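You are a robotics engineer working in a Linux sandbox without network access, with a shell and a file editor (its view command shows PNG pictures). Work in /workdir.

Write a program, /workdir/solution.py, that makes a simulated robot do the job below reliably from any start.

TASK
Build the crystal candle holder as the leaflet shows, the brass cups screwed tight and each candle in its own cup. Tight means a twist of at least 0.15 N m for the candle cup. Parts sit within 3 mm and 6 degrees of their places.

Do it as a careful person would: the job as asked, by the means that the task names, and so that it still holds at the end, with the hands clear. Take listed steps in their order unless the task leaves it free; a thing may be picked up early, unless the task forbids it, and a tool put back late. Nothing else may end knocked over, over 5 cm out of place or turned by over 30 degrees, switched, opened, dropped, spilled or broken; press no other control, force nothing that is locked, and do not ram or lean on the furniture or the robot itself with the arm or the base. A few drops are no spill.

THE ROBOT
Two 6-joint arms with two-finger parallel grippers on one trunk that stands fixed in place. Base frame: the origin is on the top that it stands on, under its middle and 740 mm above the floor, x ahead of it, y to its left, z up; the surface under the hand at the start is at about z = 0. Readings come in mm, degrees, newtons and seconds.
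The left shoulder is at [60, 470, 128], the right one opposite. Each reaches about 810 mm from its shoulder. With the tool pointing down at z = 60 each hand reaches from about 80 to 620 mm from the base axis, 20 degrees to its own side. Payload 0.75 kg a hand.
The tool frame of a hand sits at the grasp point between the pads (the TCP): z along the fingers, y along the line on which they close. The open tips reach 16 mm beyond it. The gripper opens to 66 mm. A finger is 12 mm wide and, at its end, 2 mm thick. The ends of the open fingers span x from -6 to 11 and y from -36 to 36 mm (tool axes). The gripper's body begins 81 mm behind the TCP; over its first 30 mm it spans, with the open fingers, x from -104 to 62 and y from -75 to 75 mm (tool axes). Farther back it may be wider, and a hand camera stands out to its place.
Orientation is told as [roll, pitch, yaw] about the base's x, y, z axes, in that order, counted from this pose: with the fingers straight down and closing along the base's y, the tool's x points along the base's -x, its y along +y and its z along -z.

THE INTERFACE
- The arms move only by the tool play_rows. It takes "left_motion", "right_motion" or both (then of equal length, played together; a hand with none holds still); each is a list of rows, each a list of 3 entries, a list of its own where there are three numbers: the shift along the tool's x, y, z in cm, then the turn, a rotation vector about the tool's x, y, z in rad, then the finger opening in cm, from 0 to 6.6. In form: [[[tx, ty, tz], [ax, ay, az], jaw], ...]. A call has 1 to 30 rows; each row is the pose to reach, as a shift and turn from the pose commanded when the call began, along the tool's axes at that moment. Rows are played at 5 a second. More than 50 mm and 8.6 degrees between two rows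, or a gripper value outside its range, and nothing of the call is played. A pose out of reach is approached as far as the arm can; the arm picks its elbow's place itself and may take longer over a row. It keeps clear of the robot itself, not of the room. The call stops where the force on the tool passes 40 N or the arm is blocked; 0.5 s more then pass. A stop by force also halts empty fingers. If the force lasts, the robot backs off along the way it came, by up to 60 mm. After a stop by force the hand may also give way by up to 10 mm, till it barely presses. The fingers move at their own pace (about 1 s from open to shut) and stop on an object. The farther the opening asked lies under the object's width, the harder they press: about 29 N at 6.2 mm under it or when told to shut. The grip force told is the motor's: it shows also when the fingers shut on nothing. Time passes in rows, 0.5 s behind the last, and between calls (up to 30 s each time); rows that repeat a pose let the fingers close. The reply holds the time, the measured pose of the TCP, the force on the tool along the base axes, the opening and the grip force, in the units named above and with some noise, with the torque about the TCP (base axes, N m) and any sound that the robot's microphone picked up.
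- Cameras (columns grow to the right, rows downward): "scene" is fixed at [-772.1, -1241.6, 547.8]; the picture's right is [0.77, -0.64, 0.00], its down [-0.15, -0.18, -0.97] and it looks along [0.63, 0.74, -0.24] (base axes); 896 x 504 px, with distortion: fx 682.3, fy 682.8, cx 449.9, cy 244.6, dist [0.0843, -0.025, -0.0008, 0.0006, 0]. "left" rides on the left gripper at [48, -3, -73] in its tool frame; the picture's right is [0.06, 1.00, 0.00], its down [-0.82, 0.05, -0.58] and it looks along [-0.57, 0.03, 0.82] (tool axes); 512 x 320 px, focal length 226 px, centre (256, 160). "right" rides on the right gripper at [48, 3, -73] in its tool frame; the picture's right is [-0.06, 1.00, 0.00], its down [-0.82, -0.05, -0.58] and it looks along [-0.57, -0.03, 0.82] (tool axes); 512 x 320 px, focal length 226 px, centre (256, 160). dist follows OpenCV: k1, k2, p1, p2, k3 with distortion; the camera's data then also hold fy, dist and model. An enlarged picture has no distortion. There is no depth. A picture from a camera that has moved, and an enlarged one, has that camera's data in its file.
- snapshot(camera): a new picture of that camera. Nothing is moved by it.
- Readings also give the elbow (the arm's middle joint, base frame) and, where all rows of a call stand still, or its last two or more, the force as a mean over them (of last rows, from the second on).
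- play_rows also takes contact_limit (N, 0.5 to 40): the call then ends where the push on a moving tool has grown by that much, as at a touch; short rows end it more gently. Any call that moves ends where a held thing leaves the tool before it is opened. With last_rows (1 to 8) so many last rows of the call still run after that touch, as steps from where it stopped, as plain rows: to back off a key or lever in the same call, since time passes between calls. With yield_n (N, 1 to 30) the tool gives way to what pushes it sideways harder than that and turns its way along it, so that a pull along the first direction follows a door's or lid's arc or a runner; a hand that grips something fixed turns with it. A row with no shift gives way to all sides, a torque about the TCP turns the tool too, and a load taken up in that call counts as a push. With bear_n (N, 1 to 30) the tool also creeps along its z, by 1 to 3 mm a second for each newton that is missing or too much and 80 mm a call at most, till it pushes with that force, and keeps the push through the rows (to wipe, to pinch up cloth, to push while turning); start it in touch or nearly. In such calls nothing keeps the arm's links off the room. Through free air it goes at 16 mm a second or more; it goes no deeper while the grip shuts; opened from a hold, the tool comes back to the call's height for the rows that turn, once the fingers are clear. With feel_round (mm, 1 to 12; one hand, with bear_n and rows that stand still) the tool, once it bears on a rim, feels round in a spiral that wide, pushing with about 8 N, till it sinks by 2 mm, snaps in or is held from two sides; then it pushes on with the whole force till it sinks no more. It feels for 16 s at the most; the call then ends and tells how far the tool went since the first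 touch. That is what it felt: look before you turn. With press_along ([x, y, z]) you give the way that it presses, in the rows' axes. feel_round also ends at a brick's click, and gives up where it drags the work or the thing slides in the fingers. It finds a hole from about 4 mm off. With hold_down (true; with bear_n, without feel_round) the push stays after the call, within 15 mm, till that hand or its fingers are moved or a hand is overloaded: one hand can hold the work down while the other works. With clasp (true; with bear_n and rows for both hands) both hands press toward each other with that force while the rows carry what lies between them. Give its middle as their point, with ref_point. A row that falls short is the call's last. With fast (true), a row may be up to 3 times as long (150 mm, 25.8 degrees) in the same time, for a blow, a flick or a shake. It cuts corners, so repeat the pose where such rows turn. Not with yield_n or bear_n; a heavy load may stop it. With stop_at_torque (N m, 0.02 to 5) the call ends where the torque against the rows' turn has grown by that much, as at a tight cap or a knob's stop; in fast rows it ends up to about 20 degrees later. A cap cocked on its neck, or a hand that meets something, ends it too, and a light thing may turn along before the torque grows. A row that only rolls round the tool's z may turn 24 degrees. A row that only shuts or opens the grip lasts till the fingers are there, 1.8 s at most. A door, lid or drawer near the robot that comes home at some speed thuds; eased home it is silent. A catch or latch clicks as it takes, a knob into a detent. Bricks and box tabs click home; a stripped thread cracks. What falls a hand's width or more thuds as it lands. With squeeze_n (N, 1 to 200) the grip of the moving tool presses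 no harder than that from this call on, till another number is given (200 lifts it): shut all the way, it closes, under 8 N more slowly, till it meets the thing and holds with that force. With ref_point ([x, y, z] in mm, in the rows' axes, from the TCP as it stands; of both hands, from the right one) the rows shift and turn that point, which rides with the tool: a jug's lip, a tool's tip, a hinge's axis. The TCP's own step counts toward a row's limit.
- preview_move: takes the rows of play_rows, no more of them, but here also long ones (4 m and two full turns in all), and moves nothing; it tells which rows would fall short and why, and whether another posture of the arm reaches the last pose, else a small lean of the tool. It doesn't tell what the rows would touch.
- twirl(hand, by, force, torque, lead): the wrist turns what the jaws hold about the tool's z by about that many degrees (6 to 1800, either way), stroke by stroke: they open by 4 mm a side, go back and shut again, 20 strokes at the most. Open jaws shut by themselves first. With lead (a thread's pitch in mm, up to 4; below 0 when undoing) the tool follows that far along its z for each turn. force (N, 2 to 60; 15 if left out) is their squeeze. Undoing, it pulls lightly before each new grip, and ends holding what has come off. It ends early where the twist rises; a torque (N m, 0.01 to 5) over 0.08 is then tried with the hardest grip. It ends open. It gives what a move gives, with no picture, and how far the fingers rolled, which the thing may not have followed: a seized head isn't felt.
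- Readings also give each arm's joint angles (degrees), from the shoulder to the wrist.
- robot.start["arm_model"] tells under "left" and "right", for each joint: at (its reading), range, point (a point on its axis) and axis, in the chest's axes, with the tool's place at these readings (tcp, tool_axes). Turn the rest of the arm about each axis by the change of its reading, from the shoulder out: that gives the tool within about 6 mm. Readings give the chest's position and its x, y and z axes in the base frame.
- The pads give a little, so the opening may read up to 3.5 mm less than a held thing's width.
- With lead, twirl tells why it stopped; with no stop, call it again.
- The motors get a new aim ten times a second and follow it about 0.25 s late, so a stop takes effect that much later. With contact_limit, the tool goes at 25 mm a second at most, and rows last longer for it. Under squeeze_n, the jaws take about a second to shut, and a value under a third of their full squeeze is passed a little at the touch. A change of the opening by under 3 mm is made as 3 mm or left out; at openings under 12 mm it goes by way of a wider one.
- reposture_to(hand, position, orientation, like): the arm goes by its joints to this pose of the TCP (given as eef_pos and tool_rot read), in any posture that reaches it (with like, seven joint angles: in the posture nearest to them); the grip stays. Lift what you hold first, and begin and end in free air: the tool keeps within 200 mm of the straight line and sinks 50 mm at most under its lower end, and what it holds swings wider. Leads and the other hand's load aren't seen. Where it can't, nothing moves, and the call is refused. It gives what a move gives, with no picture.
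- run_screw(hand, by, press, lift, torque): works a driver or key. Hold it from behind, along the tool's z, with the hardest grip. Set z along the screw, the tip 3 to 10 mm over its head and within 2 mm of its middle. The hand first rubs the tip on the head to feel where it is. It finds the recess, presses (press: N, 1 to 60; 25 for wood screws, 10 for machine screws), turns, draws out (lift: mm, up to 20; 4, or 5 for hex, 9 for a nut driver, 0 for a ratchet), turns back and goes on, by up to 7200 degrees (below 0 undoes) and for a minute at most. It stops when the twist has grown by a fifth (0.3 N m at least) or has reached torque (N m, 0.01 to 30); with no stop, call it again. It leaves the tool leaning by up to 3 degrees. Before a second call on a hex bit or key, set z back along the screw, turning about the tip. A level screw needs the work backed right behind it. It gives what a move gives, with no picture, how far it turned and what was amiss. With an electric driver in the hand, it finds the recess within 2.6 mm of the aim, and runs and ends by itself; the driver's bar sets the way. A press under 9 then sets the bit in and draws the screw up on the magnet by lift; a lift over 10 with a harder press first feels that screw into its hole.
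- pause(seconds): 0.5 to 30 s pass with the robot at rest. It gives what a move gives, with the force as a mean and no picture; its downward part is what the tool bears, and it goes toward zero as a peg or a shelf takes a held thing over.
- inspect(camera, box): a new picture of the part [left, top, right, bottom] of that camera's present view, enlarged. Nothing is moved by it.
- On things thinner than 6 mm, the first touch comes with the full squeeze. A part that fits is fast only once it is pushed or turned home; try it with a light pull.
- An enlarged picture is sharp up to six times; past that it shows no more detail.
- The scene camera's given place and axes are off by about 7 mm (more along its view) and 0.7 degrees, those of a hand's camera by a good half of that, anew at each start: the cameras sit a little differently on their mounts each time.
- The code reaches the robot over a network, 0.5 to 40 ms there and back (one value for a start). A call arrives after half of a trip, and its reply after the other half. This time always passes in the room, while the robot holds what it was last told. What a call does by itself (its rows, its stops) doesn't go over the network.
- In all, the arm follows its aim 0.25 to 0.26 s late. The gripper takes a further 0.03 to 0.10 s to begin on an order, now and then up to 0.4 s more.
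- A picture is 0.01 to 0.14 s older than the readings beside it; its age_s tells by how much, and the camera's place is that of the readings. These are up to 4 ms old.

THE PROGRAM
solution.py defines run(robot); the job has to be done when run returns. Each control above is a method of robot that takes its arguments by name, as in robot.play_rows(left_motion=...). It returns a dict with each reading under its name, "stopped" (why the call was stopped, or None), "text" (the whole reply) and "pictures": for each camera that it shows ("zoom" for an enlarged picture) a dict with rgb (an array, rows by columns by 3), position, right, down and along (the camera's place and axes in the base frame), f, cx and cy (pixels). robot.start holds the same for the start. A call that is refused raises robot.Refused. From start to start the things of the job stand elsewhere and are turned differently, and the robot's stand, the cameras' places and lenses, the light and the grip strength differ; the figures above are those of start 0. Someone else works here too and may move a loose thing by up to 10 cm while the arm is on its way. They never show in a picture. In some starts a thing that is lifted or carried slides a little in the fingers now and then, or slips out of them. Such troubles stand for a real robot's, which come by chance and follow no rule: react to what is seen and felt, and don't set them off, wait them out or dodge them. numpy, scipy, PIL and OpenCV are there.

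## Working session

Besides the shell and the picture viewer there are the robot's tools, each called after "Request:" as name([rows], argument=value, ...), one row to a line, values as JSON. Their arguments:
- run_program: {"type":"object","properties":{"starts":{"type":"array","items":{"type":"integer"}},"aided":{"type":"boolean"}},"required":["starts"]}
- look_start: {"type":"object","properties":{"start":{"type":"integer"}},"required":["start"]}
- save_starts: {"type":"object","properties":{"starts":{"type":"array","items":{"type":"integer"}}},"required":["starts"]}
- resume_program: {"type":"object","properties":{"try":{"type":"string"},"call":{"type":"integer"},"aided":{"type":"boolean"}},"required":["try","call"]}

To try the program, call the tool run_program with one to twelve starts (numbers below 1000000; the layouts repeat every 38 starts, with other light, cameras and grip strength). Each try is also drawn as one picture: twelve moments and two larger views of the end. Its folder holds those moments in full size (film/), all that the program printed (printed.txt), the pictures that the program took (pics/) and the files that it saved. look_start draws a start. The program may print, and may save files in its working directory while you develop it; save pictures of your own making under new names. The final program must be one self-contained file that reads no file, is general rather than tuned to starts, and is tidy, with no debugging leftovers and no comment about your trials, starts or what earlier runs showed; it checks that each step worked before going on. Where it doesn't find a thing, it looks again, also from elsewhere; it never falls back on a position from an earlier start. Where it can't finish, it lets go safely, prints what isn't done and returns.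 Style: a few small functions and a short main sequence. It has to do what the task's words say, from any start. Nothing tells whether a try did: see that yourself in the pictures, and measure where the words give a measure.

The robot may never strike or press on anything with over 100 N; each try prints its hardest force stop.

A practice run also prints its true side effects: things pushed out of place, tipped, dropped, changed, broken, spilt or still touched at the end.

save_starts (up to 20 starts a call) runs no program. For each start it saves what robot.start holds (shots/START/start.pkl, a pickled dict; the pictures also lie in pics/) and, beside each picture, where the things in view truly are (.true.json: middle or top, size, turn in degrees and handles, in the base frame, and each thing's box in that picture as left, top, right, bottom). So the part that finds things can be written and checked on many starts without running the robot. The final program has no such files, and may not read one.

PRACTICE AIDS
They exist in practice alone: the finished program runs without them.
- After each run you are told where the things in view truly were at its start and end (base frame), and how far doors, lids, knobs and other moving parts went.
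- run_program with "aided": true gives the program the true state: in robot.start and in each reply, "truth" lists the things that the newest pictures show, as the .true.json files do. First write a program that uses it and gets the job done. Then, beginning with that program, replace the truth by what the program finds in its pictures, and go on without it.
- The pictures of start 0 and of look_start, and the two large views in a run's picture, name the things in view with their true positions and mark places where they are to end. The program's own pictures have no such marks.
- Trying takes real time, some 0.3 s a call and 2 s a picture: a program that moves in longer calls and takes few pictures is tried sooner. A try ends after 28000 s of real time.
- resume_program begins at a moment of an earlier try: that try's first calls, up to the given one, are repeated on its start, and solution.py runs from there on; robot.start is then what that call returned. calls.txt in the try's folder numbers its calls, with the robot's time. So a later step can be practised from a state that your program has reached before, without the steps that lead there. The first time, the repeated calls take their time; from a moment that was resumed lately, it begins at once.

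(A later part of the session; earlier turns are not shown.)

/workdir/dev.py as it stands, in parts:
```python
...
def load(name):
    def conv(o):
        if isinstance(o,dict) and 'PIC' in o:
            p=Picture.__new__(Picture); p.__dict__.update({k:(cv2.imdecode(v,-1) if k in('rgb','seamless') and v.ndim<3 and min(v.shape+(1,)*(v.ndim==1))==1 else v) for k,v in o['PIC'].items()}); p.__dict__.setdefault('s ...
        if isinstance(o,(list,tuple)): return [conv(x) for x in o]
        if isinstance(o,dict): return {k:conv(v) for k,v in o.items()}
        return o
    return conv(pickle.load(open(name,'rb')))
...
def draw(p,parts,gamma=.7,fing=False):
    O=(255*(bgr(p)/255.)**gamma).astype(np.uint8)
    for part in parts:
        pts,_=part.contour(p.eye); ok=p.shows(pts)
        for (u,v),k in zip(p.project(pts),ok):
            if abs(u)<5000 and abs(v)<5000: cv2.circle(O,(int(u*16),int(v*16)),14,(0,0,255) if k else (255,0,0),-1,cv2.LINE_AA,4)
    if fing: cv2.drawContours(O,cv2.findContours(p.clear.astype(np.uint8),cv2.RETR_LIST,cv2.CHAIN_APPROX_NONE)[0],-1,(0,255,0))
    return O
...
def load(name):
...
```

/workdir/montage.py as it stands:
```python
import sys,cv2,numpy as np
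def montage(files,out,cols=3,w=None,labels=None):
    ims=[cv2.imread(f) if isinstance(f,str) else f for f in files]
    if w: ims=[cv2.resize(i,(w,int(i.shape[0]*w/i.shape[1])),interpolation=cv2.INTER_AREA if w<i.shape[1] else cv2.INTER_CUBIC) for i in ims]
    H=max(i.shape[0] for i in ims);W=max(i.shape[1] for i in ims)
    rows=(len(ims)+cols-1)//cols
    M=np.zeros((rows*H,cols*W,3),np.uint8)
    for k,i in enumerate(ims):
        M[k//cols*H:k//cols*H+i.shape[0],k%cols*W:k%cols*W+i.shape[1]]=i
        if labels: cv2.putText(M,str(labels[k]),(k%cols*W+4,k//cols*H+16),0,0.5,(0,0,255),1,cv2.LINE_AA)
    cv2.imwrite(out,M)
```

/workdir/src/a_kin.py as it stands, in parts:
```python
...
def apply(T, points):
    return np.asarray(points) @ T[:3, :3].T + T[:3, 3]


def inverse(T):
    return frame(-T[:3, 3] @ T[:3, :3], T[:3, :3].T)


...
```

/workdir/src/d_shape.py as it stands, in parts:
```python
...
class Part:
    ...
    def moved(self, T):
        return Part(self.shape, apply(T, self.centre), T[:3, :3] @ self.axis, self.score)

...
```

```bash
cd /workdir; sed -n '/^rods/,$p' runs/015_start41/log.txt | cut -c1-210; echo; sed -n '/^STEP/,$p' runs/015_start38/log.txt | cut -c1-210
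```

```text
rods [array([252.52, 126.6 , 149.61]), array([252.54,  26.6 , 201.61]), array([252.57, -73.4 ,  97.61])] candles [array([122.57, -55.28,  59.46]), array([ 122.6 , -100.28,   59.46]), array([122.55, -10.28,  59.
   ball [292.3 281.5  27.8] ax [0. 0. 1.] s 0.39
   ball [123.2 139.5  28.1] ax [0. 0. 1.] s 0.34
   ball [127.3 333.4  27.9] ax [0. 0. 1.] s 0.29
   ball [379.3 403.   19.1] ax [0. 0. 1.] s 0.28
   ball [200.3 393.6  17.9] ax [0. 0. 1.] s 0.19
   ball [-61.7 208.3  18.9] ax [0. 0. 1.] s 0.17
   spool [131.5  53.7  16.4] ax [0. 0. 1.] s 0.42
   spool [ 39.  104.2   7.1] ax [0. 0. 1.] s 0.37
   spool [ 155.9 -185.7   21.9] ax [-0.79  0.62  0.  ] s 0.14
   dish [ 379.1 -262.6    7.2] ax [0. 0. 1.] s 0.46
   dish [ 184.4 -204.2   16.3] ax [0. 0. 1.] s 0.43
   dish [  69.6 -273.3   12.9] ax [-0.53  0.    0.85] s 0.38
   cup [ 287.5 -232.2   26.1] ax [0. 0. 1.] s 0.47
   cup [   7.7 -121.1   17. ] ax [0. 0. 1.] s 0.45
   cup [ 145.4 -315.7   15.3] ax [-0.07 -1.    0.  ] s 0.34
STEP ball tall call 156 real 79
  plan 0.76 left ball [123.2 139.5  28.1] ax [0. 0. 1.] s 0.34 slant 55 -> [252.5  26.6  61.5]
    #158 t124 l play_rows  r28 p[151.6 188.5  68. ] q[-39.  -2. 147. -77.  57. 138.] F[1.5 0.1 1.5] M[-0.03  0.04 -0.03] w59.0 
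  locate ball [122.3 139.3  28.1] ax [0. 0. 1.] s 0.47 moved [-0.89 -0.19 -0.06]
    #160 t125 l play_rows  r3 p[133.7 159.6  44.4] q[-48.   5. 147. -88.  51. 145.] F[-2.3  2.7  1.6] M[-0.02  0.06 -0.04] w59.0 
  locate ball [122.5 139.6  28.1] ax [0. 0. 1.] s 0.44 moved [0.11 0.23 0.04]
    #162 t127 l play_rows  r4 p[123.5 143.4  30.5] q[-52.   9. 146. -96.  49. 149.] F[-1.6  2.4  1.2] M[ 0.    0.08 -0.01] w59.0 
    #163 t128 l play_rows  r1 p[124.3 141.7  30.9] q[-52.   9. 146. -96.  49. 150.] F[-1.8  2.5  2.4] M[ 0.01 -0.08  0.08] w42.5 
    #164 t130 l play_rows  r5 p[122.7 143.7  64. ] q[-52.   1. 145. -88.  49. 138.] F[-0.6  0.4 -4.6] M[ 0.03 -0.02  0.01] w42.5 
    #166 t133 l play_rows  r13 p[254.1  27.5 244.8] q[-47.  26.  66. -56.  98. 101.] F[ 1.4 -0.7  1.2] M[ 0.    0.06 -0.02] w42.5 
  in hand ball [0.3 0.2 4.5] ax [-0.83  0.01 -0.56] s 0.38 moved [-0.42  0.18  0.63] [ 0.13  0.77 -0.18] world ball [251.1  25.5 242. ] ax [-0.02  0.01  1.  ] s 0.38
    #168 t135 l play_rows  r5 p[254.3  29.5 228.1] q[-46.  26.  69. -57.  96. 103.] F[ 1.1 -0.8  0.6] M[ 0.07  0.03 -0.02] w42.5 
    #169 t136 l play_rows  r1 p[256.2  28.9 226.1] q[-46.  27.  69. -57.  96. 104.] F[-0.8 -0.3  0.3] M[ 0.09  0.   -0.04] w42.5 
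    #170 t136 l play_rows  r1 p[256.2  28.7 224.4] q[-46.  27.  69. -57.  96. 104.] F[-1.7  1.  -0.9] M[-0.07  0.03  0.02] w42.5 
    #171 t137 l play_rows  r1 p[255.   29.1 224.6] q[-46.  27.  69. -56.  96. 103.] F[ 2.1 -2.  -2.3] M[-0.03  0.   -0.06] w42.5 
    #172 t138 l play_rows  r1 p[254.8  28.1 225.6] q[-46.  27.  69. -57.  96. 103.] F[-0.1  0.  -1.4] M[ 0.06 -0.06  0.08] w42.5 
    #173 t140 l play_rows  r7 p[255.4  28.7 216.1] q[-46.  27.  70. -56.  95. 105.] F[ 1.  -1.7  1.5] M[0.01 0.03 0.03] w42.5 
    #174 t145 l play_rows  r22 p[254.5  28.9  64.6] q[-46.  38.  83. -57.  82. 124.] F[ 0.9 -1.3  1.4] M[ 0.08  0.02 -0.02] w42.5 
  in hand ball [0.3 0.2 4.3] ax [-0.82  0.02 -0.57] s 0.37 moved [-0.04  0.01 -0.25] [ 0.14 -1.13 -0.23] world ball [251.7  27.   62. ] ax [0.02 0.01 1.  ] s 0.37
    #176 t146 l play_rows  r1 p[255.3  30.1  62.8] q[-46.  38.  83. -57.  82. 124.] F[ 1.2 -1.3  0.7] M[ 0.03  0.02 -0.04] w59.5 
    #177 t148 l play_rows  r6 p[286.8  50.2  86.3] q[-42.  37.  80. -55.  88. 122.] F[-0.7  0.2 -2.9] M[-0.04 -0.08  0.03] w59.5 
STEP ball medium call 177 real 103
  plan 0.95 left ball [292.3 281.5  27.8] ax [0. 0. 1.] s 0.39 slant 35 -> [252.5 126.6  61.5]
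    #179 t158 l play_rows  r30 p[337.7 197.8 344. ] q[-53. -15.  91.  16.  70. -53.] F[ 3.  -3.3  3.2] M[ 0.06  0.08 -0.02] w59.5 
    #180 t161 l play_rows  r12 p[255.9 281.7  86.9] q[-67. -18. 145.  44.  47. -98.] F[0.3 0.3 2.1] M[ 0.01  0.02 -0.02] w59.5 
  locate ball [291.6 282.3  28.3] ax [0. 0. 1.] s 0.48 moved [-0.68  0.79  0.44]
    #182 t162 l play_rows  r3 p[275.3 283.6  51.3] q[ -62.  -10.  147.   52.   39. -105.] F[ 0.3 -1.2  2.5] M[0.02 0.03 0.01] w59.5 
  locate ball [292.1 282.   28. ] ax [0. 0. 1.] s 0.39 moved [ 0.41 -0.24 -0.24]
    #184 t164 l play_rows  r4 p[288.3 282.9  30.6] q[ -59.   -5.  147.   59.   34. -111.] F[-2.6  1.8  1.3] M[0.03 0.02 0.02] w59.5 
    #185 t165 l play_rows  r1 p[290.3 282.3  30.9] q[ -58.   -5.  147.   60.   34. -111.] F[-2.2  2.5  0.3] M[ 0.03 -0.05  0.03] w59.5 
    #186 t166 l play_rows  r1 p[291.1 282.2  31.4] q[ -59.   -5.  147.   60.   34. -111.] F[-1.6  2.7 -0.2] M[-0.02  0.   -0.03] w42.7 
    #187 t168 l play_rows  r5 p[288.9 284.   65.4] q[-59. -11. 145.  49.  40. -98.] F[-0.5  0.8 -4.1] M[-0.03 -0.01 -0.04] w42.7 
    #189 t170 l play_rows  r9 p[250.2 124.7 184. ] q[-76.  -5. 111.  33.  60. -76.] F[ 0.5 -0.8  0.8] M[ 0.06  0.02 -0.04] w42.7 
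  in hand ball [-0.8 -0.   5. ] ax [-0.57 -0.   -0.82] s 0.38 moved [-2.01 -0.02  1.69] [ 0.01  0.06 -0.01] world ball [253.6 123.8 180.4] ax [0. 0. 1.] s 0.38
    #191 t171 l play_rows  r2 p[248.8 127.5 176.4] q[-76.  -5. 112.  34.  59. -77.] F[ 1.8 -2.7  0.2] M[ 0.05  0.06 -0.02] w42.7 
    #192 t172 l play_rows  r1 p[249.3 128.3 173.5] q[-76.  -5. 113.  34.  58. -77.] F[-0.3 -0.6  0.3] M[0.06 0.06 0.  ] w42.7 
    #193 t173 l play_rows  r1 p[249.7 128.  172.2] q[-76.  -4. 113.  35.  58. -77.] F[ 0.4  4.  -2.6] M[-0.01  0.04 -0.05] w42.7 
    #194 t174 l play_rows  r1 p[248.  127.4 172.5] q[-76.  -4. 113.  34.  58. -78.] F[ 0.2 -0.8 -3.2] M[-0.02  0.02  0.04] w42.7 
    #195 t174 l play_rows  r1 p[248.5 127.8 173.8] q[-76.  -5. 113.  34.  58. -77.] F[-0.7 -0.1 -4.6] M[-0.06  0.    0.03] w42.7 
    #196 t176 l play_rows  r7 p[250.1 127.4 162.5] q[-76.  -4. 114.  35.  56. -79.] F[ 0.  -0.6  1.6] M[0.05 0.03 0.01] w42.7 
    #197 t180 l play_rows  r15 p[250.1 127.6  66.8] q[-76.   6. 124.  47.  42. -96.] F[2.1 0.2 1.8] M[ 0.02 -0.01 -0.01] w42.7 
  in hand ball [-0.3 -0.1  4.5] ax [-0.57 -0.01 -0.82] s 0.40 moved [ 0.52 -0.06 -0.49] [-0.58 -0.23  0.41] world ball [252.8 126.8  63.3] ax [-0.01 -0.    1.  ] s 0.40
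    #199 t181 l play_rows  r1 p[248.2 126.5  65.8] q[-76.   6. 124.  47.  42. -96.] F[ 0.6 -0.7  2.1] M[ 0.01  0.04 -0.01] w58.7 
    #200 t183 l play_rows  r6 p[220.9 135.8 102.1] q[-81.  -1. 124.  42.  50. -93.] F[-0.4  0.5 -2.4] M[-0.07  0.02 -0.04] w58.7 
STEP ball short call 200 real 126
  plan 0.99 left ball [379.3 403.   19.1] ax [0. 0. 1.] s 0.28 slant 15 -> [252.6 -73.4  61.5]
    #202 t188 l play_rows  r14 p[360.8 400.5  89.3] q[-15. -12. 133.   3.  44. -18.] F[0.6 0.4 1.3] M[0.01 0.02 0.  ] w58.7 
    #203 t189 l play_rows  r1 p[361.8 403.7  84.6] q[-14. -11. 133.   3.  44. -18.] F[ 0.1 -1.6  1.1] M[0.04 0.05 0.04] w58.7 
  locate ball [378.7 403.3  19.7] ax [0. 0. 1.] s 0.42 moved [-0.62  0.25  0.56]
    #205 t191 l play_rows  r3 p[371.3 405.   46.6] q[-14.  -5. 135.   4.  35. -19.] F[0.  0.1 2. ] M[ 0.02  0.   -0.02] w58.7 
  locate ball [378.9 403.4  19.4] ax [0. 0. 1.] s 0.37 moved [ 0.13  0.14 -0.3 ]
    #207 t192 l play_rows  r4 p[377.9 403.3  23. ] q[-14.  -0. 135.   5.  30. -19.] F[ 1.2 -0.4  1.7] M[ 0.    0.06 -0.02] w58.7 
    #208 t194 l play_rows  r1 p[378.  403.6  22.9] q[-14.  -0. 135.   4.  30. -19.] F[-0.6 -0.5  4.5] M[-0.01 -0.08  0.09] w43.1 
    #209 t195 l play_rows  r5 p[375.4 404.1  56. ] q[-14.  -5. 133.   4.  38. -18.] F[-0.6 -0.3 -4.1] M[-0.01 -0.04  0.06] w41.0 
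    #211 t200 l play_rows  r21 p[249.1 -82.  135.3] q[-75.  45.  39.  11.  87. -60.] F[-2.5  4.7 -2.1] M[ 0.04  0.03 -0.01] w40.8 
  in hand ball [-1.5 -0.2 -0.4] ax [-0.27 -0.01 -0.96] s 0.35 moved [-1.61 -0.2  -3.96] [-0.57  0.62  0.15] world ball [250.3 -82.6 136.1] ax [ 0.01 -0.01  1.  ] s 0.35
    #213 t202 l play_rows  r6 p[250.5 -73.3 127.1] q[-75.  41.  49.  11.  81. -61.] F[ 2.5 -9.3  0.2] M[ 0.03  0.03 -0.01] w40.8 
    #214 t203 l play_rows  r1 p[251.8 -71.2 116.5] q[-75.  41.  51.  12.  80. -62.] F[-0.7  0.7 -0.4] M[-0.02  0.06 -0.05] w40.8 
    #215 t204 l play_rows  r1 p[251.5 -70.2 113.1] q[-75.  41.  50.  12.  81. -62.] F[-1.6  8.1 -2.6] M[-0.08 -0.05  0.04] w40.8 
    #216 t204 l play_rows  r1 p[250.6 -72.7 116.7] q[-75.  42.  49.  11.  81. -61.] F[-2.8  8.2 -2.3] M[-0.03 -0.03  0.05] w40.8 
    #217 t205 l play_rows  r1 p[251.1 -72.1 114.2] q[-75.  41.  50.  11.  80. -61.] F[  2.8 -10.5  -0.3] M[ 0.05 -0.02 -0.01] w40.8 
    #218 t207 l play_rows  r5 p[252.3 -72.3 105.4] q[-75.  41.  52.  11.  78. -62.] F[ 0.5 -2.7 -0.4] M[ 0.08 -0.01 -0.01] w40.8 
    #219 t209 l play_rows  r7 p[252.6 -72.8  66.6] q[-75.  42.  58.  12.  71. -64.] F[ 0.4 -0.4  3.6] M[ 0.29 -0.08 -0.05] w40.6 
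  in hand ball [-1.5 -0.1 -1. ] ax [-0.25 -0.03 -0.97] s 0.30 moved [ 0.03  0.13 -0.62] [-1.08 -0.91  0.32] world ball [253.6 -73.1  67.9] ax [-0.03 -0.01  1.  ] s 0.30
  !! put: the ball does not go down
  !! assemble: the ball does not go down

STEP ball tall call 156 real 82
  plan 0.66 left ball [437.6 376.2  19.6] ax [0. 0. 1.] s 0.26 slant 55 -> [354.8  25.3  61.5]
    #158 t119 l play_rows  r23 p[396.2 415.2  60.1] q[ 16.   1. 146. -92.  47. 136.] F[0.2 0.7 1.1] M[-0.04  0.03 -0.05] w58.9 
  !! locate: a ball lies otherwise
  !! take: a ball lies otherwise
  plan 0.65 left ball [382.5 244.4  28.3] ax [0. 0. 1.] s 0.35 slant 55 -> [354.8  25.3  61.5]
    #161 t122 l play_rows  r7 p[353.3 291.8  70. ] q[  -9.   -3.  148. -100.   42.  135.] F[ 0.2 -1.1  2.5] M[0.06 0.02 0.02] w58.9 
  locate ball [382.9 244.2  27.6] ax [0. 0. 1.] s 0.52 moved [ 0.34 -0.27 -0.66]
    #163 t123 l play_rows  r3 p[371.2 266.2  42. ] q[ -15.    6.  145. -113.   40.  145.] F[-3.1  1.7  1.4] M[-0.01  0.   -0.03] w58.9 
  locate ball [383.  244.2  27.8] ax [0. 0. 1.] s 0.44 moved [0.09 0.04 0.15]
    #165 t124 l play_rows  r4 p[382.5 246.8  30.1] q[ -18.   11.  142. -119.   39.  148.] F[-1.8  2.   0.9] M[-0.04  0.   -0.06] w58.9 
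    #166 t125 l play_rows  r1 p[382.9 245.7  31.6] q[ -18.   11.  142. -120.   40.  149.] F[ 2.3  0.1 -1.6] M[0.08 0.03 0.02] w58.9 
    #167 t126 l play_rows  r1 p[381.1 246.8  30.8] q[ -18.   11.  142. -118.   40.  148.] F[ 2.6 -1.8 -2.1] M[-0.08 -0.06  0.02] w58.9 
    #168 t128 l play_rows  r1 p[381.1 247.8  31. ] q[ -18.   11.  142. -118.   39.  148.] F[ 2.4 -0.6 -0.4] M[-0.01 -0.06 -0.06] w43.3 
    #169 t129 l play_rows  r5 p[380.3 247.9  64.2] q[ -18.    4.  141. -109.   36.  136.] F[ 0.1  1.  -4.5] M[-0.06 -0.02 -0.04] w43.3 
    #171 t134 l play_rows  r19 p[350.7  22.1 237.2] q[-67.   8.  95.  50.  42. -69.] F[ 0.1 -0.4 -0.3] M[-0.01  0.02  0.04] w43.3 
  in hand ball [-0.2  0.1  5.7] ax [-0.82  0.   -0.58] s 0.44 moved [-0.56  0.12  0.52] [-0.   -0.16  0.  ] world ball [355.   19.8 234.1] ax [-0.01  0.01  1.  ] s 0.44
    #173 t135 l play_rows  r3 p[348.4  26.3 223.9] q[-67.   8.  97.  50.  41. -70.] F[ 1.1 -4.4  1.5] M[ 0.06 -0.01  0.01] w43.3 
    #174 t136 l play_rows  r1 p[349.6  28.4 223.9] q[-67.   8.  97.  50.  41. -69.] F[-0.4 -1.  -2.9] M[-0.03 -0.02 -0.03] w43.3 
    #175 t137 l play_rows  r1 p[352.7  28.6 225.5] q[-67.   8.  97.  50.  40. -70.] F[-1.7  2.  -2. ] M[0.06 0.05 0.02] w43.3 
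    #176 t138 l play_rows  r1 p[353.7  28.7 229.2] q[-67.   8.  96.  50.  41. -69.] F[-1.5  3.7 -2.2] M[-0.02 -0.03  0.  ] w43.3 
    #177 t138 l play_rows  r1 p[349.4  25.6 227.2] q[-67.   8.  97.  51.  41. -70.] F[-0.7 -1.3  0.3] M[ 0.01 -0.03  0.03] w43.3 
    #178 t140 l play_rows  r7 p[350.6  23.7 223.8] q[-67.   8.  98.  53.  39. -73.] F[ 0.2 -1.6  8.6] M[ 0.09 -0.05  0.07] w43.1 
  !! put: the ball does not go on
  !! assemble: the ball does not go on
```

```bash
cd /workdir; ls runs/015_start41/film runs/015_start41/looks; python - <<'E'
from dev import *
fs=sorted(glob.glob('runs/015_start41/film/*'))
print([ (f,cv2.imread(f).shape) for f in fs[-3:]])
D=load(sorted(glob.glob('runs/015_start41/looks/*hand*'))[-1]); p=D['pics'][0]
montage(fs[-2:]+[draw(p,[D['out'].moved(p.tool)])],'v/m.png',cols=2,w=900)
E
```

```text
runs/015_start41/film:
00_0s.png
01_11s.png
02_25s.png
03_42s.png
04_57s.png
05_70s.png
06_83s.png
07_117s.png
08_133s.png
09_168s.png
10_191s.png
11_209s.png

runs/015_start41/looks:
0159_locate.pkl
0161_locate.pkl
0167_hand.pkl
0175_hand.pkl
0181_locate.pkl
0183_locate.pkl
0190_hand.pkl
0198_hand.pkl
0204_locate.pkl
0206_locate.pkl
0212_hand.pkl
0220_hand.pkl
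[('runs/015_start41/film/09_168s.png', (400, 640, 3)), ('runs/015_start41/film/10_191s.png', (400, 640, 3)), ('runs/015_start41/film/11_209s.png', (400, 640, 3))]
```

View /workdir/v/m.png

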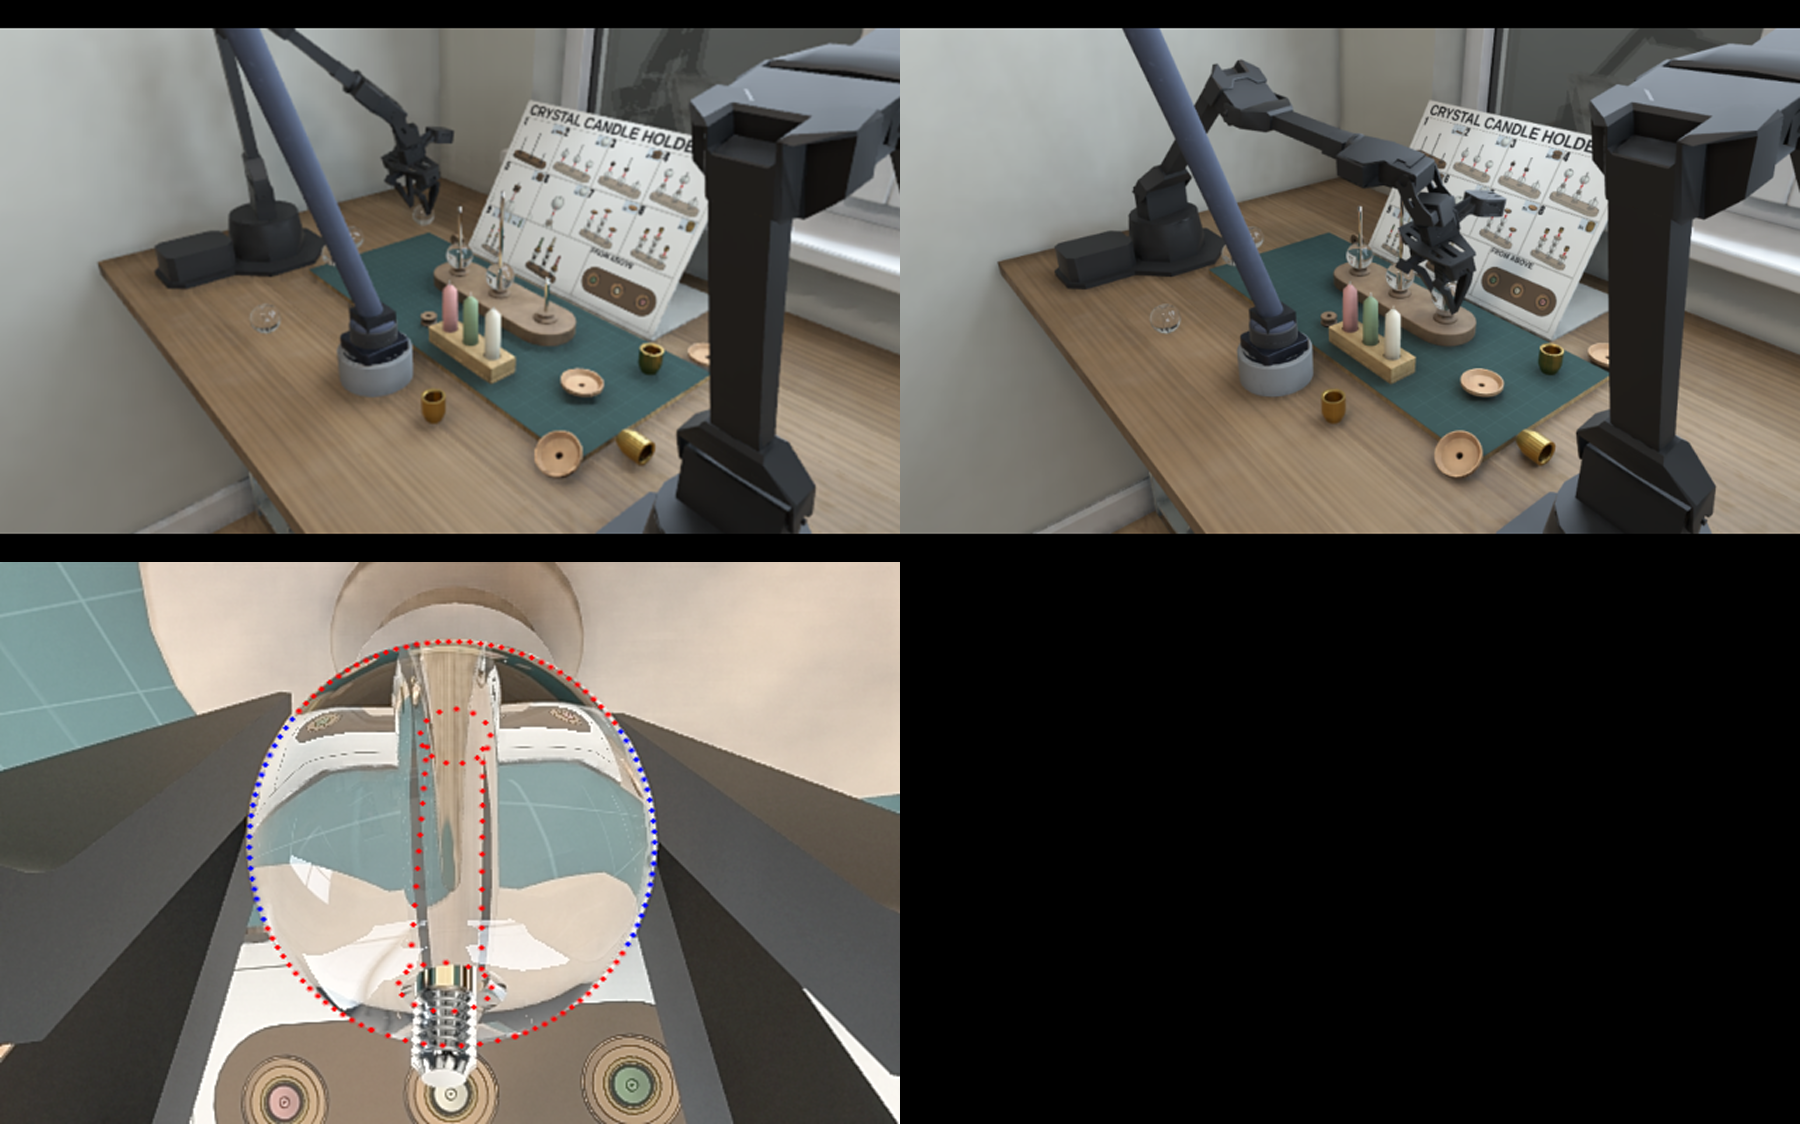

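```bash
cd /workdir; python - <<'E'
from dev import *
D=load(sorted(glob.glob('runs/015_start41/looks/*hand*'))[-1]); p=D['pics'][0]
print(apply(inverse(p.tool),[[252.5,26.6,201.6],[252.5,26.6,150],[252.5,26.6,80],[252.5,126.6,149.6]]))
print(np.degrees(p.q))
E
ls runs/015_start41; tail -12 runs/015_start41/calls.txt | cut -c1-300; cat body2.py | head -40
```

```text
[[ -14.37   93.44 -138.62]
 [   0.18   94.56  -89.13]
 [  19.91   96.09  -21.98]
 [  25.08  190.99  -98.22]]
[-74.9  42.1  57.6  12.2  70.9 -63.6]
calls.txt
film
film.png
log.txt
looks
pics
printed.txt
solution.py
survey.pkl
209 195.2 s play_rows
210 195.5 s preview_move
211 200.3 s play_rows
212 200.3 s inspect
213 202.1 s play_rows
214 202.9 s play_rows
215 203.6 s play_rows
216 204.3 s play_rows
217 205.1 s play_rows
218 206.7 s play_rows
219 208.6 s play_rows
220 208.6 s inspect
import pickle
exec_=None
def run(robot):
    rng=np.random.default_rng(1)
    A={s:Arm(robot,s) for s in('left','right')}
    log=[]
    for s,a in A.items():
        sg=1 if s=='left' else -1
        a.repost(np.array([300,sg*400,300]),rpy([0,0,0]))
    for s,a in A.items():
        sg=1 if s=='left' else -1
        def rec(tag): log.append(dict(side=s,tag=tag,cmd=a.cmd,r=strip(a.r)))
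        rec('repost')
        for p,tilt in (([330,sg*100,270],0),([330,sg*60,250],35)):
            p=np.array(p,float)
            az=np.arctan2(*(p-SH[s])[1::-1])
            R=Rz(az)@Ry(-np.radians(tilt))@DOWN
            q=ik(s,p,R); a.joints_to(q); rec('big')
            a.r=robot.pause(seconds=1); rec('pause1')
            a.r=robot.pause(seconds=5); rec('pause5')
            for d in [0.25]*6+[-0.25]*12+[0.25]*6:
                q=q+np.radians(d); a.play([fk(s,q)]); rec('step')
            for k in range(6):
                for amp in (1.2,-0.9,0.6,-0.3):
                    pass
                dq=np.radians(rng.uniform(-2,2,6))
                a.play([fk(s,q+dq)]*2); rec('away')
                P=[]
                for amp in (1.0,-0.8,0.6,-0.45,0.3,-0.2,0.1): P+=[fk(s,q+np.radians(amp)*np.array([1,1,1,1.5,1.5,1.5]))]*1
                a.play(P+[fk(s,q)]); rec('dither')
        a.joints_to(ik(s,np.array([300,sg*400,300.]),rpy([0,0,0]))); rec('home')
    pickle.dump(log,open('log.pkl','wb'))
```

View /workdir/runs/015_start41/film.png

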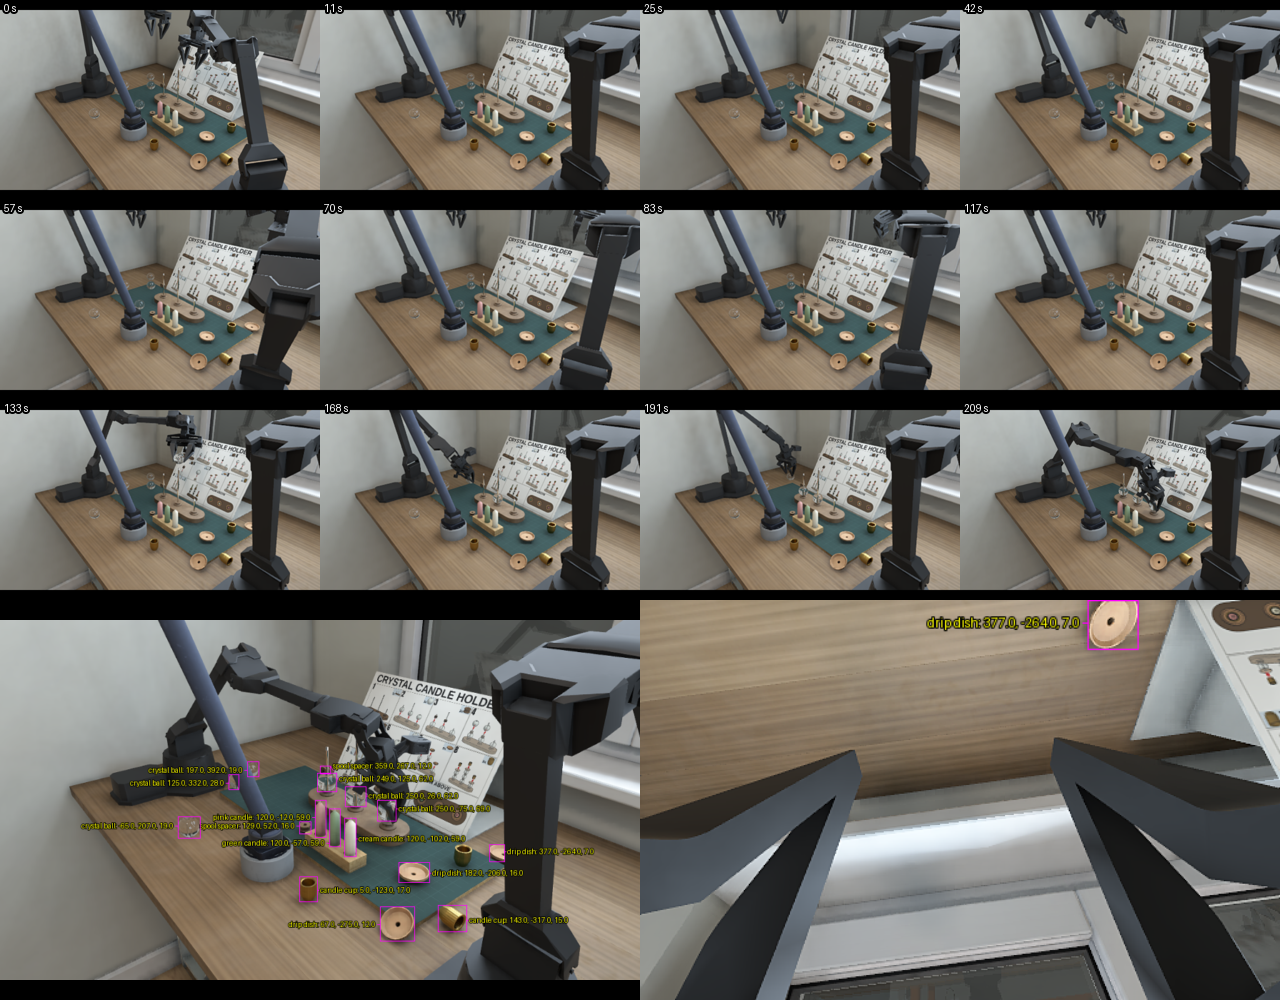

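```bash
cd /workdir; wc -l src/*.py lab.py dev.py; cat src/a_kin.py src/b_arm.py
```

```text
  124 src/a_kin.py
  231 src/b_arm.py
  122 src/c_calib.py
  159 src/d_shape.py
   85 src/e_room.py
  188 src/f_find.py
   84 src/g_bench.py
  116 src/h_plan.py
  161 src/i_work.py
   60 lab.py
   69 dev.py
 1399 total
import collections
import functools
import itertools

import cv2
import numpy as np
from scipy import ndimage, optimize
from scipy.spatial.transform import Rotation

# ---------------------------------------------------------------- geometry (mm, radians)

X, Y, UP = np.eye(3)
DOWN = np.diag([-1.0, 1.0, -1.0])
rad = np.radians
norm = np.linalg.norm


def unit(v):
    return v / np.maximum(norm(v, axis=-1, keepdims=True), 1e-9)


def turn(rotvec):
    return cv2.Rodrigues(np.asarray(rotvec, float))[0]


def rotvec(R):
    return Rotation.from_matrix(R).as_rotvec()


def angle(a, b):
    return np.arccos(np.clip(unit(a) @ unit(b), -1, 1))


def swing(a, b):
    """The shortest rotation that takes direction a to direction b."""
    axis = np.cross(a, b)
    return turn(unit(axis if norm(axis) > 1e-6 else across(a)[0]) * angle(a, b))


def across(axis):
    """Two unit vectors square to the axis and to each other."""
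    u = unit(np.cross(axis, X if abs(axis[0]) < 0.8 else Y))
    return u, np.cross(axis, u)


def frame(position, R=np.eye(3)):
    T = np.eye(4)
    T[:3, :3], T[:3, 3] = R, position
    return T


def apply(T, points):
    return np.asarray(points) @ T[:3, :3].T + T[:3, 3]


def inverse(T):
    return frame(-T[:3, 3] @ T[:3, :3], T[:3, :3].T)


def shifted(T, by):
    return frame(T[:3, 3] + by, T[:3, :3])


def between(A, B, share):
    R = A[:3, :3] @ turn(share * rotvec(A[:3, :3].T @ B[:3, :3]))
    return frame(A[:3, 3] + share * (B[:3, 3] - A[:3, 3]), R)


def gap(A, B):
    """Distance and angle between two poses."""
    cosine = (np.trace(A[:3, :3].T @ B[:3, :3]) - 1) / 2
    return norm(A[:3, 3] - B[:3, 3]), np.arccos(np.clip(cosine, -1, 1))


# ---------------------------------------------------------------- the arms' kinematics

UPPER, FORE, HAND, BEND = 305.85, 300.0, 199.85, rad(11.227)
SHOULDER = {"left": np.array([60.0, 470, 128]), "right": np.array([60.0, -470, 128])}
SENSE = {"left": np.array([-1, 1, 1, -1, 1, -1]), "right": np.ones(6)}
LOWEST, HIGHEST = rad([-170, -100, 13, -170, 8, -172]), rad([170, 68, 175, 170, 125, 172])


def chain(side, q):
    """Tool pose, and a point on and the direction of each joint's axis."""
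    waist = turn(q[0] * UP)
    shoulder = SHOULDER[side]
    elbow = shoulder + UPPER * (waist @ turn((q[1] + BEND) * Y))[:, 2]
    fore = waist @ turn((q[1] + q[2]) * Y)
    wrist = elbow + FORE * fore[:, 2]
    pitch = fore @ turn(q[3] * UP) @ turn(q[4] * Y)
    R = pitch @ turn(q[5] * UP)
    points = np.array([shoulder, shoulder, elbow, wrist, wrist, wrist])
    axes = np.array([UP, waist[:, 1], waist[:, 1], fore[:, 2], pitch[:, 1], R[:, 2]])
    return frame(wrist + HAND * R[:, 2], R), points, axes


def forward(side, q):
    return chain(side, q)[0]


def solve(side, T):
    """Joint angles for a tool pose; beyond reach, those of the stretched arm."""
    w = T[:3, 3] - HAND * T[:3, 2] - SHOULDER[side]
    d = np.clip(norm(w), 20, UPPER + FORE - 1e-6)
    waist, lean = np.arctan2(w[1], w[0]), np.arctan2(norm(w[:2]), w[2])
    upper = lean - np.arccos((UPPER ** 2 + d * d - FORE ** 2) / (2 * UPPER * d))
    fore = lean + np.arccos((FORE ** 2 + d * d - UPPER ** 2) / (2 * FORE * d))
    M = (turn(waist * UP) @ turn(fore * Y)).T @ T[:3, :3]
    return np.array([waist, upper - BEND, fore - upper + BEND, np.arctan2(M[1, 2], M[0, 2]),
                     np.arccos(np.clip(M[2, 2], -1, 1)), np.arctan2(M[2, 1], -M[2, 0])])


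def sag(side, q):
    """How far the soft joints hang below their command."""
    T, points, axes = chain(side, q)
    loads = [(0.8, points[1:3].mean(0), 2), (0.7, points[2:4].mean(0), 3),
             (0.8, points[3] + 80 * T[:3, 2], 6)]
    torque = np.zeros(6)
    for mass, centre, joints in loads:
        levers = np.cross(centre - points[:joints], -9.81e-3 * mass * UP)
        torque[:joints] += (levers * axes[:joints]).sum(1)
    return torque * rad([0, 0.19, 0.19, 1.0, 1.0, 0])


# ---------------------------------------------------------------- moving and looking

OPEN = 66.0
FRICTION = rad([0.22, 0.5, 0.3, 0.1, 0.1, 0.2])


class Trouble(Exception):
    """A step did not work out."""


def camera_mount(side):
    s = 1 if side == "left" else -1
    axes = np.array([[0.0605 * s, 0.9982, 0], [-0.8165, 0.0495 * s, -0.5753], [-0.5743, 0.0348 * s, 0.8179]])
    return frame([47.7, -2.8 * s, -72.6], Rotation.from_matrix(axes.T).as_matrix())


def fingers(jaw):
    """The corners of cross sections of the two fingers, from the tip back, in the tool's axes."""
    sections = [(16, -5.5, 6, 0, 2), (-5, -12.5, 13, 2, 13), (-25, -20, 21, 4.5, 22), (-35, -24, 29, 6, 26),
                (-46, -25, 29, 7, 28), (-62, -21, 24, 7, 28)]
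    corners = [[(x, jaw / 2 + y, z) for x in xs for y in (inner, outer)] for z, *xs, inner, outer in sections]
    return np.array([corners, np.multiply(corners, [1, -1, 1])])


class Picture:
    """A hand camera's picture, put together from one or more tiles, with the camera's calibrated pose."""

    def __init__(self, arm, tiles):
        first = tiles[0]
        self.side, self.q, self.jaw = arm.side, arm.read_joints(), arm.width()
        self.f, self.centre = first["f"], np.array([first["cx"], first["cy"]]) - 0.5
        corners = np.round([(first["cy"] - tile["cy"], first["cx"] - tile["cx"]) for tile in tiles]).astype(int)
        rows, columns = first["rgb"].shape[:2]
        self.rgb = np.zeros((*corners.max(0) + (rows, columns), 3), np.uint8)
        self.seamless = np.zeros(self.rgb.shape[:2], np.uint8)
        for (v, u), tile in zip(corners, tiles):
            self.rgb[v:v + rows, u:u + columns] = tile["rgb"]
            self.seamless[v + 2:v + rows - 2, u + 2:u + columns - 2] = 1
        axes = Rotation.from_matrix(np.c_[first["right"], first["down"], first["along"]]).as_matrix()
        self.read = frame(first["position"], axes) @ inverse(camera_mount(arm.side))
        self.place(arm)

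    def place(self, arm):
        self.tool = arm.corrected(self.read, self.q)
        self.pose = self.tool @ arm.mount()
        self.eye = self.pose[:3, 3]

    def project(self, points):
        c = (points - self.eye) @ self.pose[:3, :3]
        return c[..., :2] / np.maximum(c[..., 2:], 1e-3) * self.f + self.centre

    def rays(self, pixels):
        c = (np.asarray(pixels, float) - self.centre) / self.f
        return c @ self.pose[:3, :2].T + self.pose[:3, 2]

    def on_level(self, pixels, z):
        rays = self.rays(pixels)
        return self.eye + rays * (z - self.eye[2]) / rays[..., 2:]

    def clear(self):
        """Where the fingers do not block the view."""
        clear = self.seamless.copy()
        for finger in self.project(apply(self.tool, fingers(self.jaw))).astype(np.int32):
            for piece in zip(finger, finger[1:]):
                cv2.fillConvexPoly(clear, cv2.convexHull(np.concatenate(piece)), 0)
        return cv2.erode(clear, np.ones((5, 5)), borderValue=0) > 0

    def shows(self, points):
        u, v = np.clip(self.project(points), 0, np.array(self.clear.shape[::-1]) - 1).astype(int).T
        return self.clear[v, u].T

    def edges(self):
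        """Edges as complex numbers (angle: twice the gradient's, size: up to 1), at ever coarser scales."""
        colour = cv2.GaussianBlur(np.log(self.rgb.astype(np.float32) + 12), (0, 0), 1.0)
        gx, gy = (cv2.Sobel(colour, cv2.CV_32F, *order, scale=1 / 8) for order in ((1, 0), (0, 1)))
        field = np.dstack([(gx * gx - gy * gy).sum(2), (2 * gx * gy).sum(2)])
        size = norm(field, axis=-1)
        floor = 6 * np.median(size[self.clear]) + 1e-4
        levels = [field * (self.clear / (cv2.dilate(size, np.ones((5, 5))) + floor))[..., None]]
        for gain in (1.5, 1.7, 1.8, 1.8, 1.8):
            levels.append(gain * cv2.pyrDown(levels[-1]))
        return levels

    def edges_at(self, pixels, blur):
        level = int(np.clip(np.round(np.log2(blur)), 0, len(self.edges) - 1))
        values = cv2.remap(self.edges[level], (pixels / 2 ** level).astype(np.float32), None, cv2.INTER_LINEAR)
        return values.view(np.complex64)[..., 0]


class Arm:
    """One arm. Poses are true ones: the calibration in `error` turns readings into them."""

    reading = None  # the robot's last reply, which tells of both arms

    def __init__(self, robot, side):
        self.robot, self.side, Arm.reading = robot, side, robot.start
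        self.error = np.zeros(17)  # joint zeros, base shift, camera shift, camera turn, base tilt
        self.jaw, self.aim = OPEN, None

    def get(self, name):
        return np.array(self.reading[f"{self.side}_{name}"], float)

    def width(self):
        return float(self.get("grip_width"))

    def read_joints(self):
        return rad(np.delete(self.get("joint angles"), 2)) * SENSE[self.side]

    def read_pose(self):
        R = Rotation.from_euler("xyz", self.get("tool_rot"), degrees=True).as_matrix()
        return frame(self.get("eef_pos"), R @ DOWN)

    def corrected(self, read, q):
        return self.pose_at(q) @ inverse(forward(self.side, q)) @ read

    def base(self):
        tilt, foot = turn(np.r_[self.error[15:], 0]), SHOULDER[self.side] * [1, 1, 0]
        return frame(foot - tilt @ foot + self.error[6:9], tilt)

    def mount(self):
        nominal = camera_mount(self.side)
        return frame(nominal[:3, 3] + self.error[9:12], turn(self.error[12:15]) @ nominal[:3, :3])

    def pose(self):
        return self.corrected(self.read_pose(), self.read_joints())

    def joints(self, T=None):
        """The joint readings at which the tool truly stands at T (default: where it is)."""
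        T = self.pose() if T is None else T
        return solve(self.side, inverse(self.base()) @ T) - self.error[:6]

    def pose_at(self, q):
        return self.base() @ forward(self.side, q + self.error[:6])

    def call(self, name, **arguments):
        Arm.reading = getattr(self.robot, name)(**arguments)
        return self.reading["stopped"]

    def anchor(self):
        """In free air: command the pose that holds the arm where it is, so that the command is known."""
        self.call("pause", seconds=0.5)
        q = self.read_joints()
        q = np.clip(q - sag(self.side, q), LOWEST - rad([4, 3, 0, 4, 4, 2]), HIGHEST + rad([4, 1, 2, 4, 0.5, 2]))
        self.aim = forward(self.side, q)
        angles = Rotation.from_matrix(self.aim[:3, :3] @ DOWN).as_euler("xyz", degrees=True)
        self.call("reposture_to", hand=self.side, position=self.aim[:3, 3].tolist(),
                  orientation=angles.tolist(), like=self.get("joint angles").tolist())

    def rows(self, aims):
        steps = [inverse(self.aim) @ aim for aim in aims]
        rows = [[(T[:3, 3] / 10).tolist(), rotvec(T[:3, :3]).tolist(), self.jaw / 10] for T in steps]
        return {f"{self.side}_motion": rows}

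    def play(self, aims, **options):
        """Command these poses, one a row."""
        for first in range(0, len(aims), 30):
            stopped = self.call("play_rows", **self.rows(aims[first:first + 30]), **options)
            self.aim = aims[first:first + 30][-1]
            if stopped or "out of reach" in self.reading["text"]:
                self.anchor()
                raise Trouble(f"the {self.side} arm was stopped: {stopped or 'out of reach'}")

    def may_go(self, way):
        """Whether the robot, which keeps clear of its own body, would go through these joint readings."""
        way = [way[i] for i in np.unique(np.linspace(0, len(way) - 1, 30).astype(int))]
        aims = [forward(self.side, q - sag(self.side, q)) for q in way]
        return "every row is in reach" in self.robot.preview_move(**self.rows(aims))["text"]

    def follow(self, way, step=35.0, **options):
        """Go through these joint readings, making up for sag and friction."""
        here, command = self.joints(), solve(self.side, self.aim)
        slack = command - here + sag(self.side, here)
        aims = []
        for q in way:
            need = np.tanh((q - here) / rad(0.08))
            slack += np.abs(need) * (np.where(slack * np.sign(need) < FRICTION, FRICTION * np.sign(need), slack) - slack)
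            goal = q - sag(self.side, q) + np.clip(slack, -3 * FRICTION - rad(0.5), 3 * FRICTION + rad(0.5))
            goal[2] = max(goal[2], BEND + rad(1))
            aims += rows_between(self.side, command, goal, step)
            here, command = q, goal
        self.play(aims, **options)

    def straight(self, T, step=35.0, **options):
        """Move the tool to T in a straight line."""
        self.follow(self.line(self.pose(), T, min(step, 15)), step, **options)

    def line(self, A, B, step=15.0):
        distance, turned = gap(A, B)
        count = int(max(distance / step, turned / 0.1)) + 1
        return [self.joints(between(A, B, (i + 1) / count)) for i in range(count)]

    def settle(self, T, within=1.5, tries=4):
        """Nudge the tool until it stands at T."""
        for _ in range(tries):
            distance, turned = gap(self.pose(), T)
            if distance + 50 * turned < within + 0.5:
                return
            self.straight(T)

    def set_jaw(self, opening, **options):
        self.jaw = float(opening)
        self.play([self.aim], **options)

    def look(self, *boxes):
        replies = [self.robot.inspect(camera=self.side, box=[int(v) for v in box]) for box in boxes]
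        return Picture(self, [reply["pictures"]["zoom"] for reply in replies])

    def look_around(self):
        """The upper two thirds of the camera's view, enlarged three times."""
        self.call("pause", seconds=0.5)
        return self.look(*[(x, y, x + 171, y + 107) for x in (0, 170, 341) for y in (0, 106)])

    def look_at(self, point, radius):
        """An enlarged picture of what lies within radius of the point."""
        c = apply(inverse(self.pose() @ self.mount()), point)
        half = np.clip(225.7 * radius * norm(c) / max(c[2], 1) ** 2, 27, 160) * np.array([1.6, 1])
        middle = np.clip(225.7 * c[:2] / max(c[2], 1) + [256, 160], half, [512, 320] - half)
        return self.look(np.r_[middle - half, middle + half].round())


def rows_between(side, q0, q1, step):
    """Poses from q0 to q1 by the joints, near enough to each other to be rows."""
    for count in itertools.count(1):
        poses = [forward(side, q0 + (q1 - q0) * i / count) for i in range(count + 1)]
        gaps = np.array([gap(a, b) for a, b in zip(poses, poses[1:])])
        if gaps[:, 0].max() < max(step, 10) * 1.3 and gaps[:, 1].max() < 0.14:
            return poses[1:]
```

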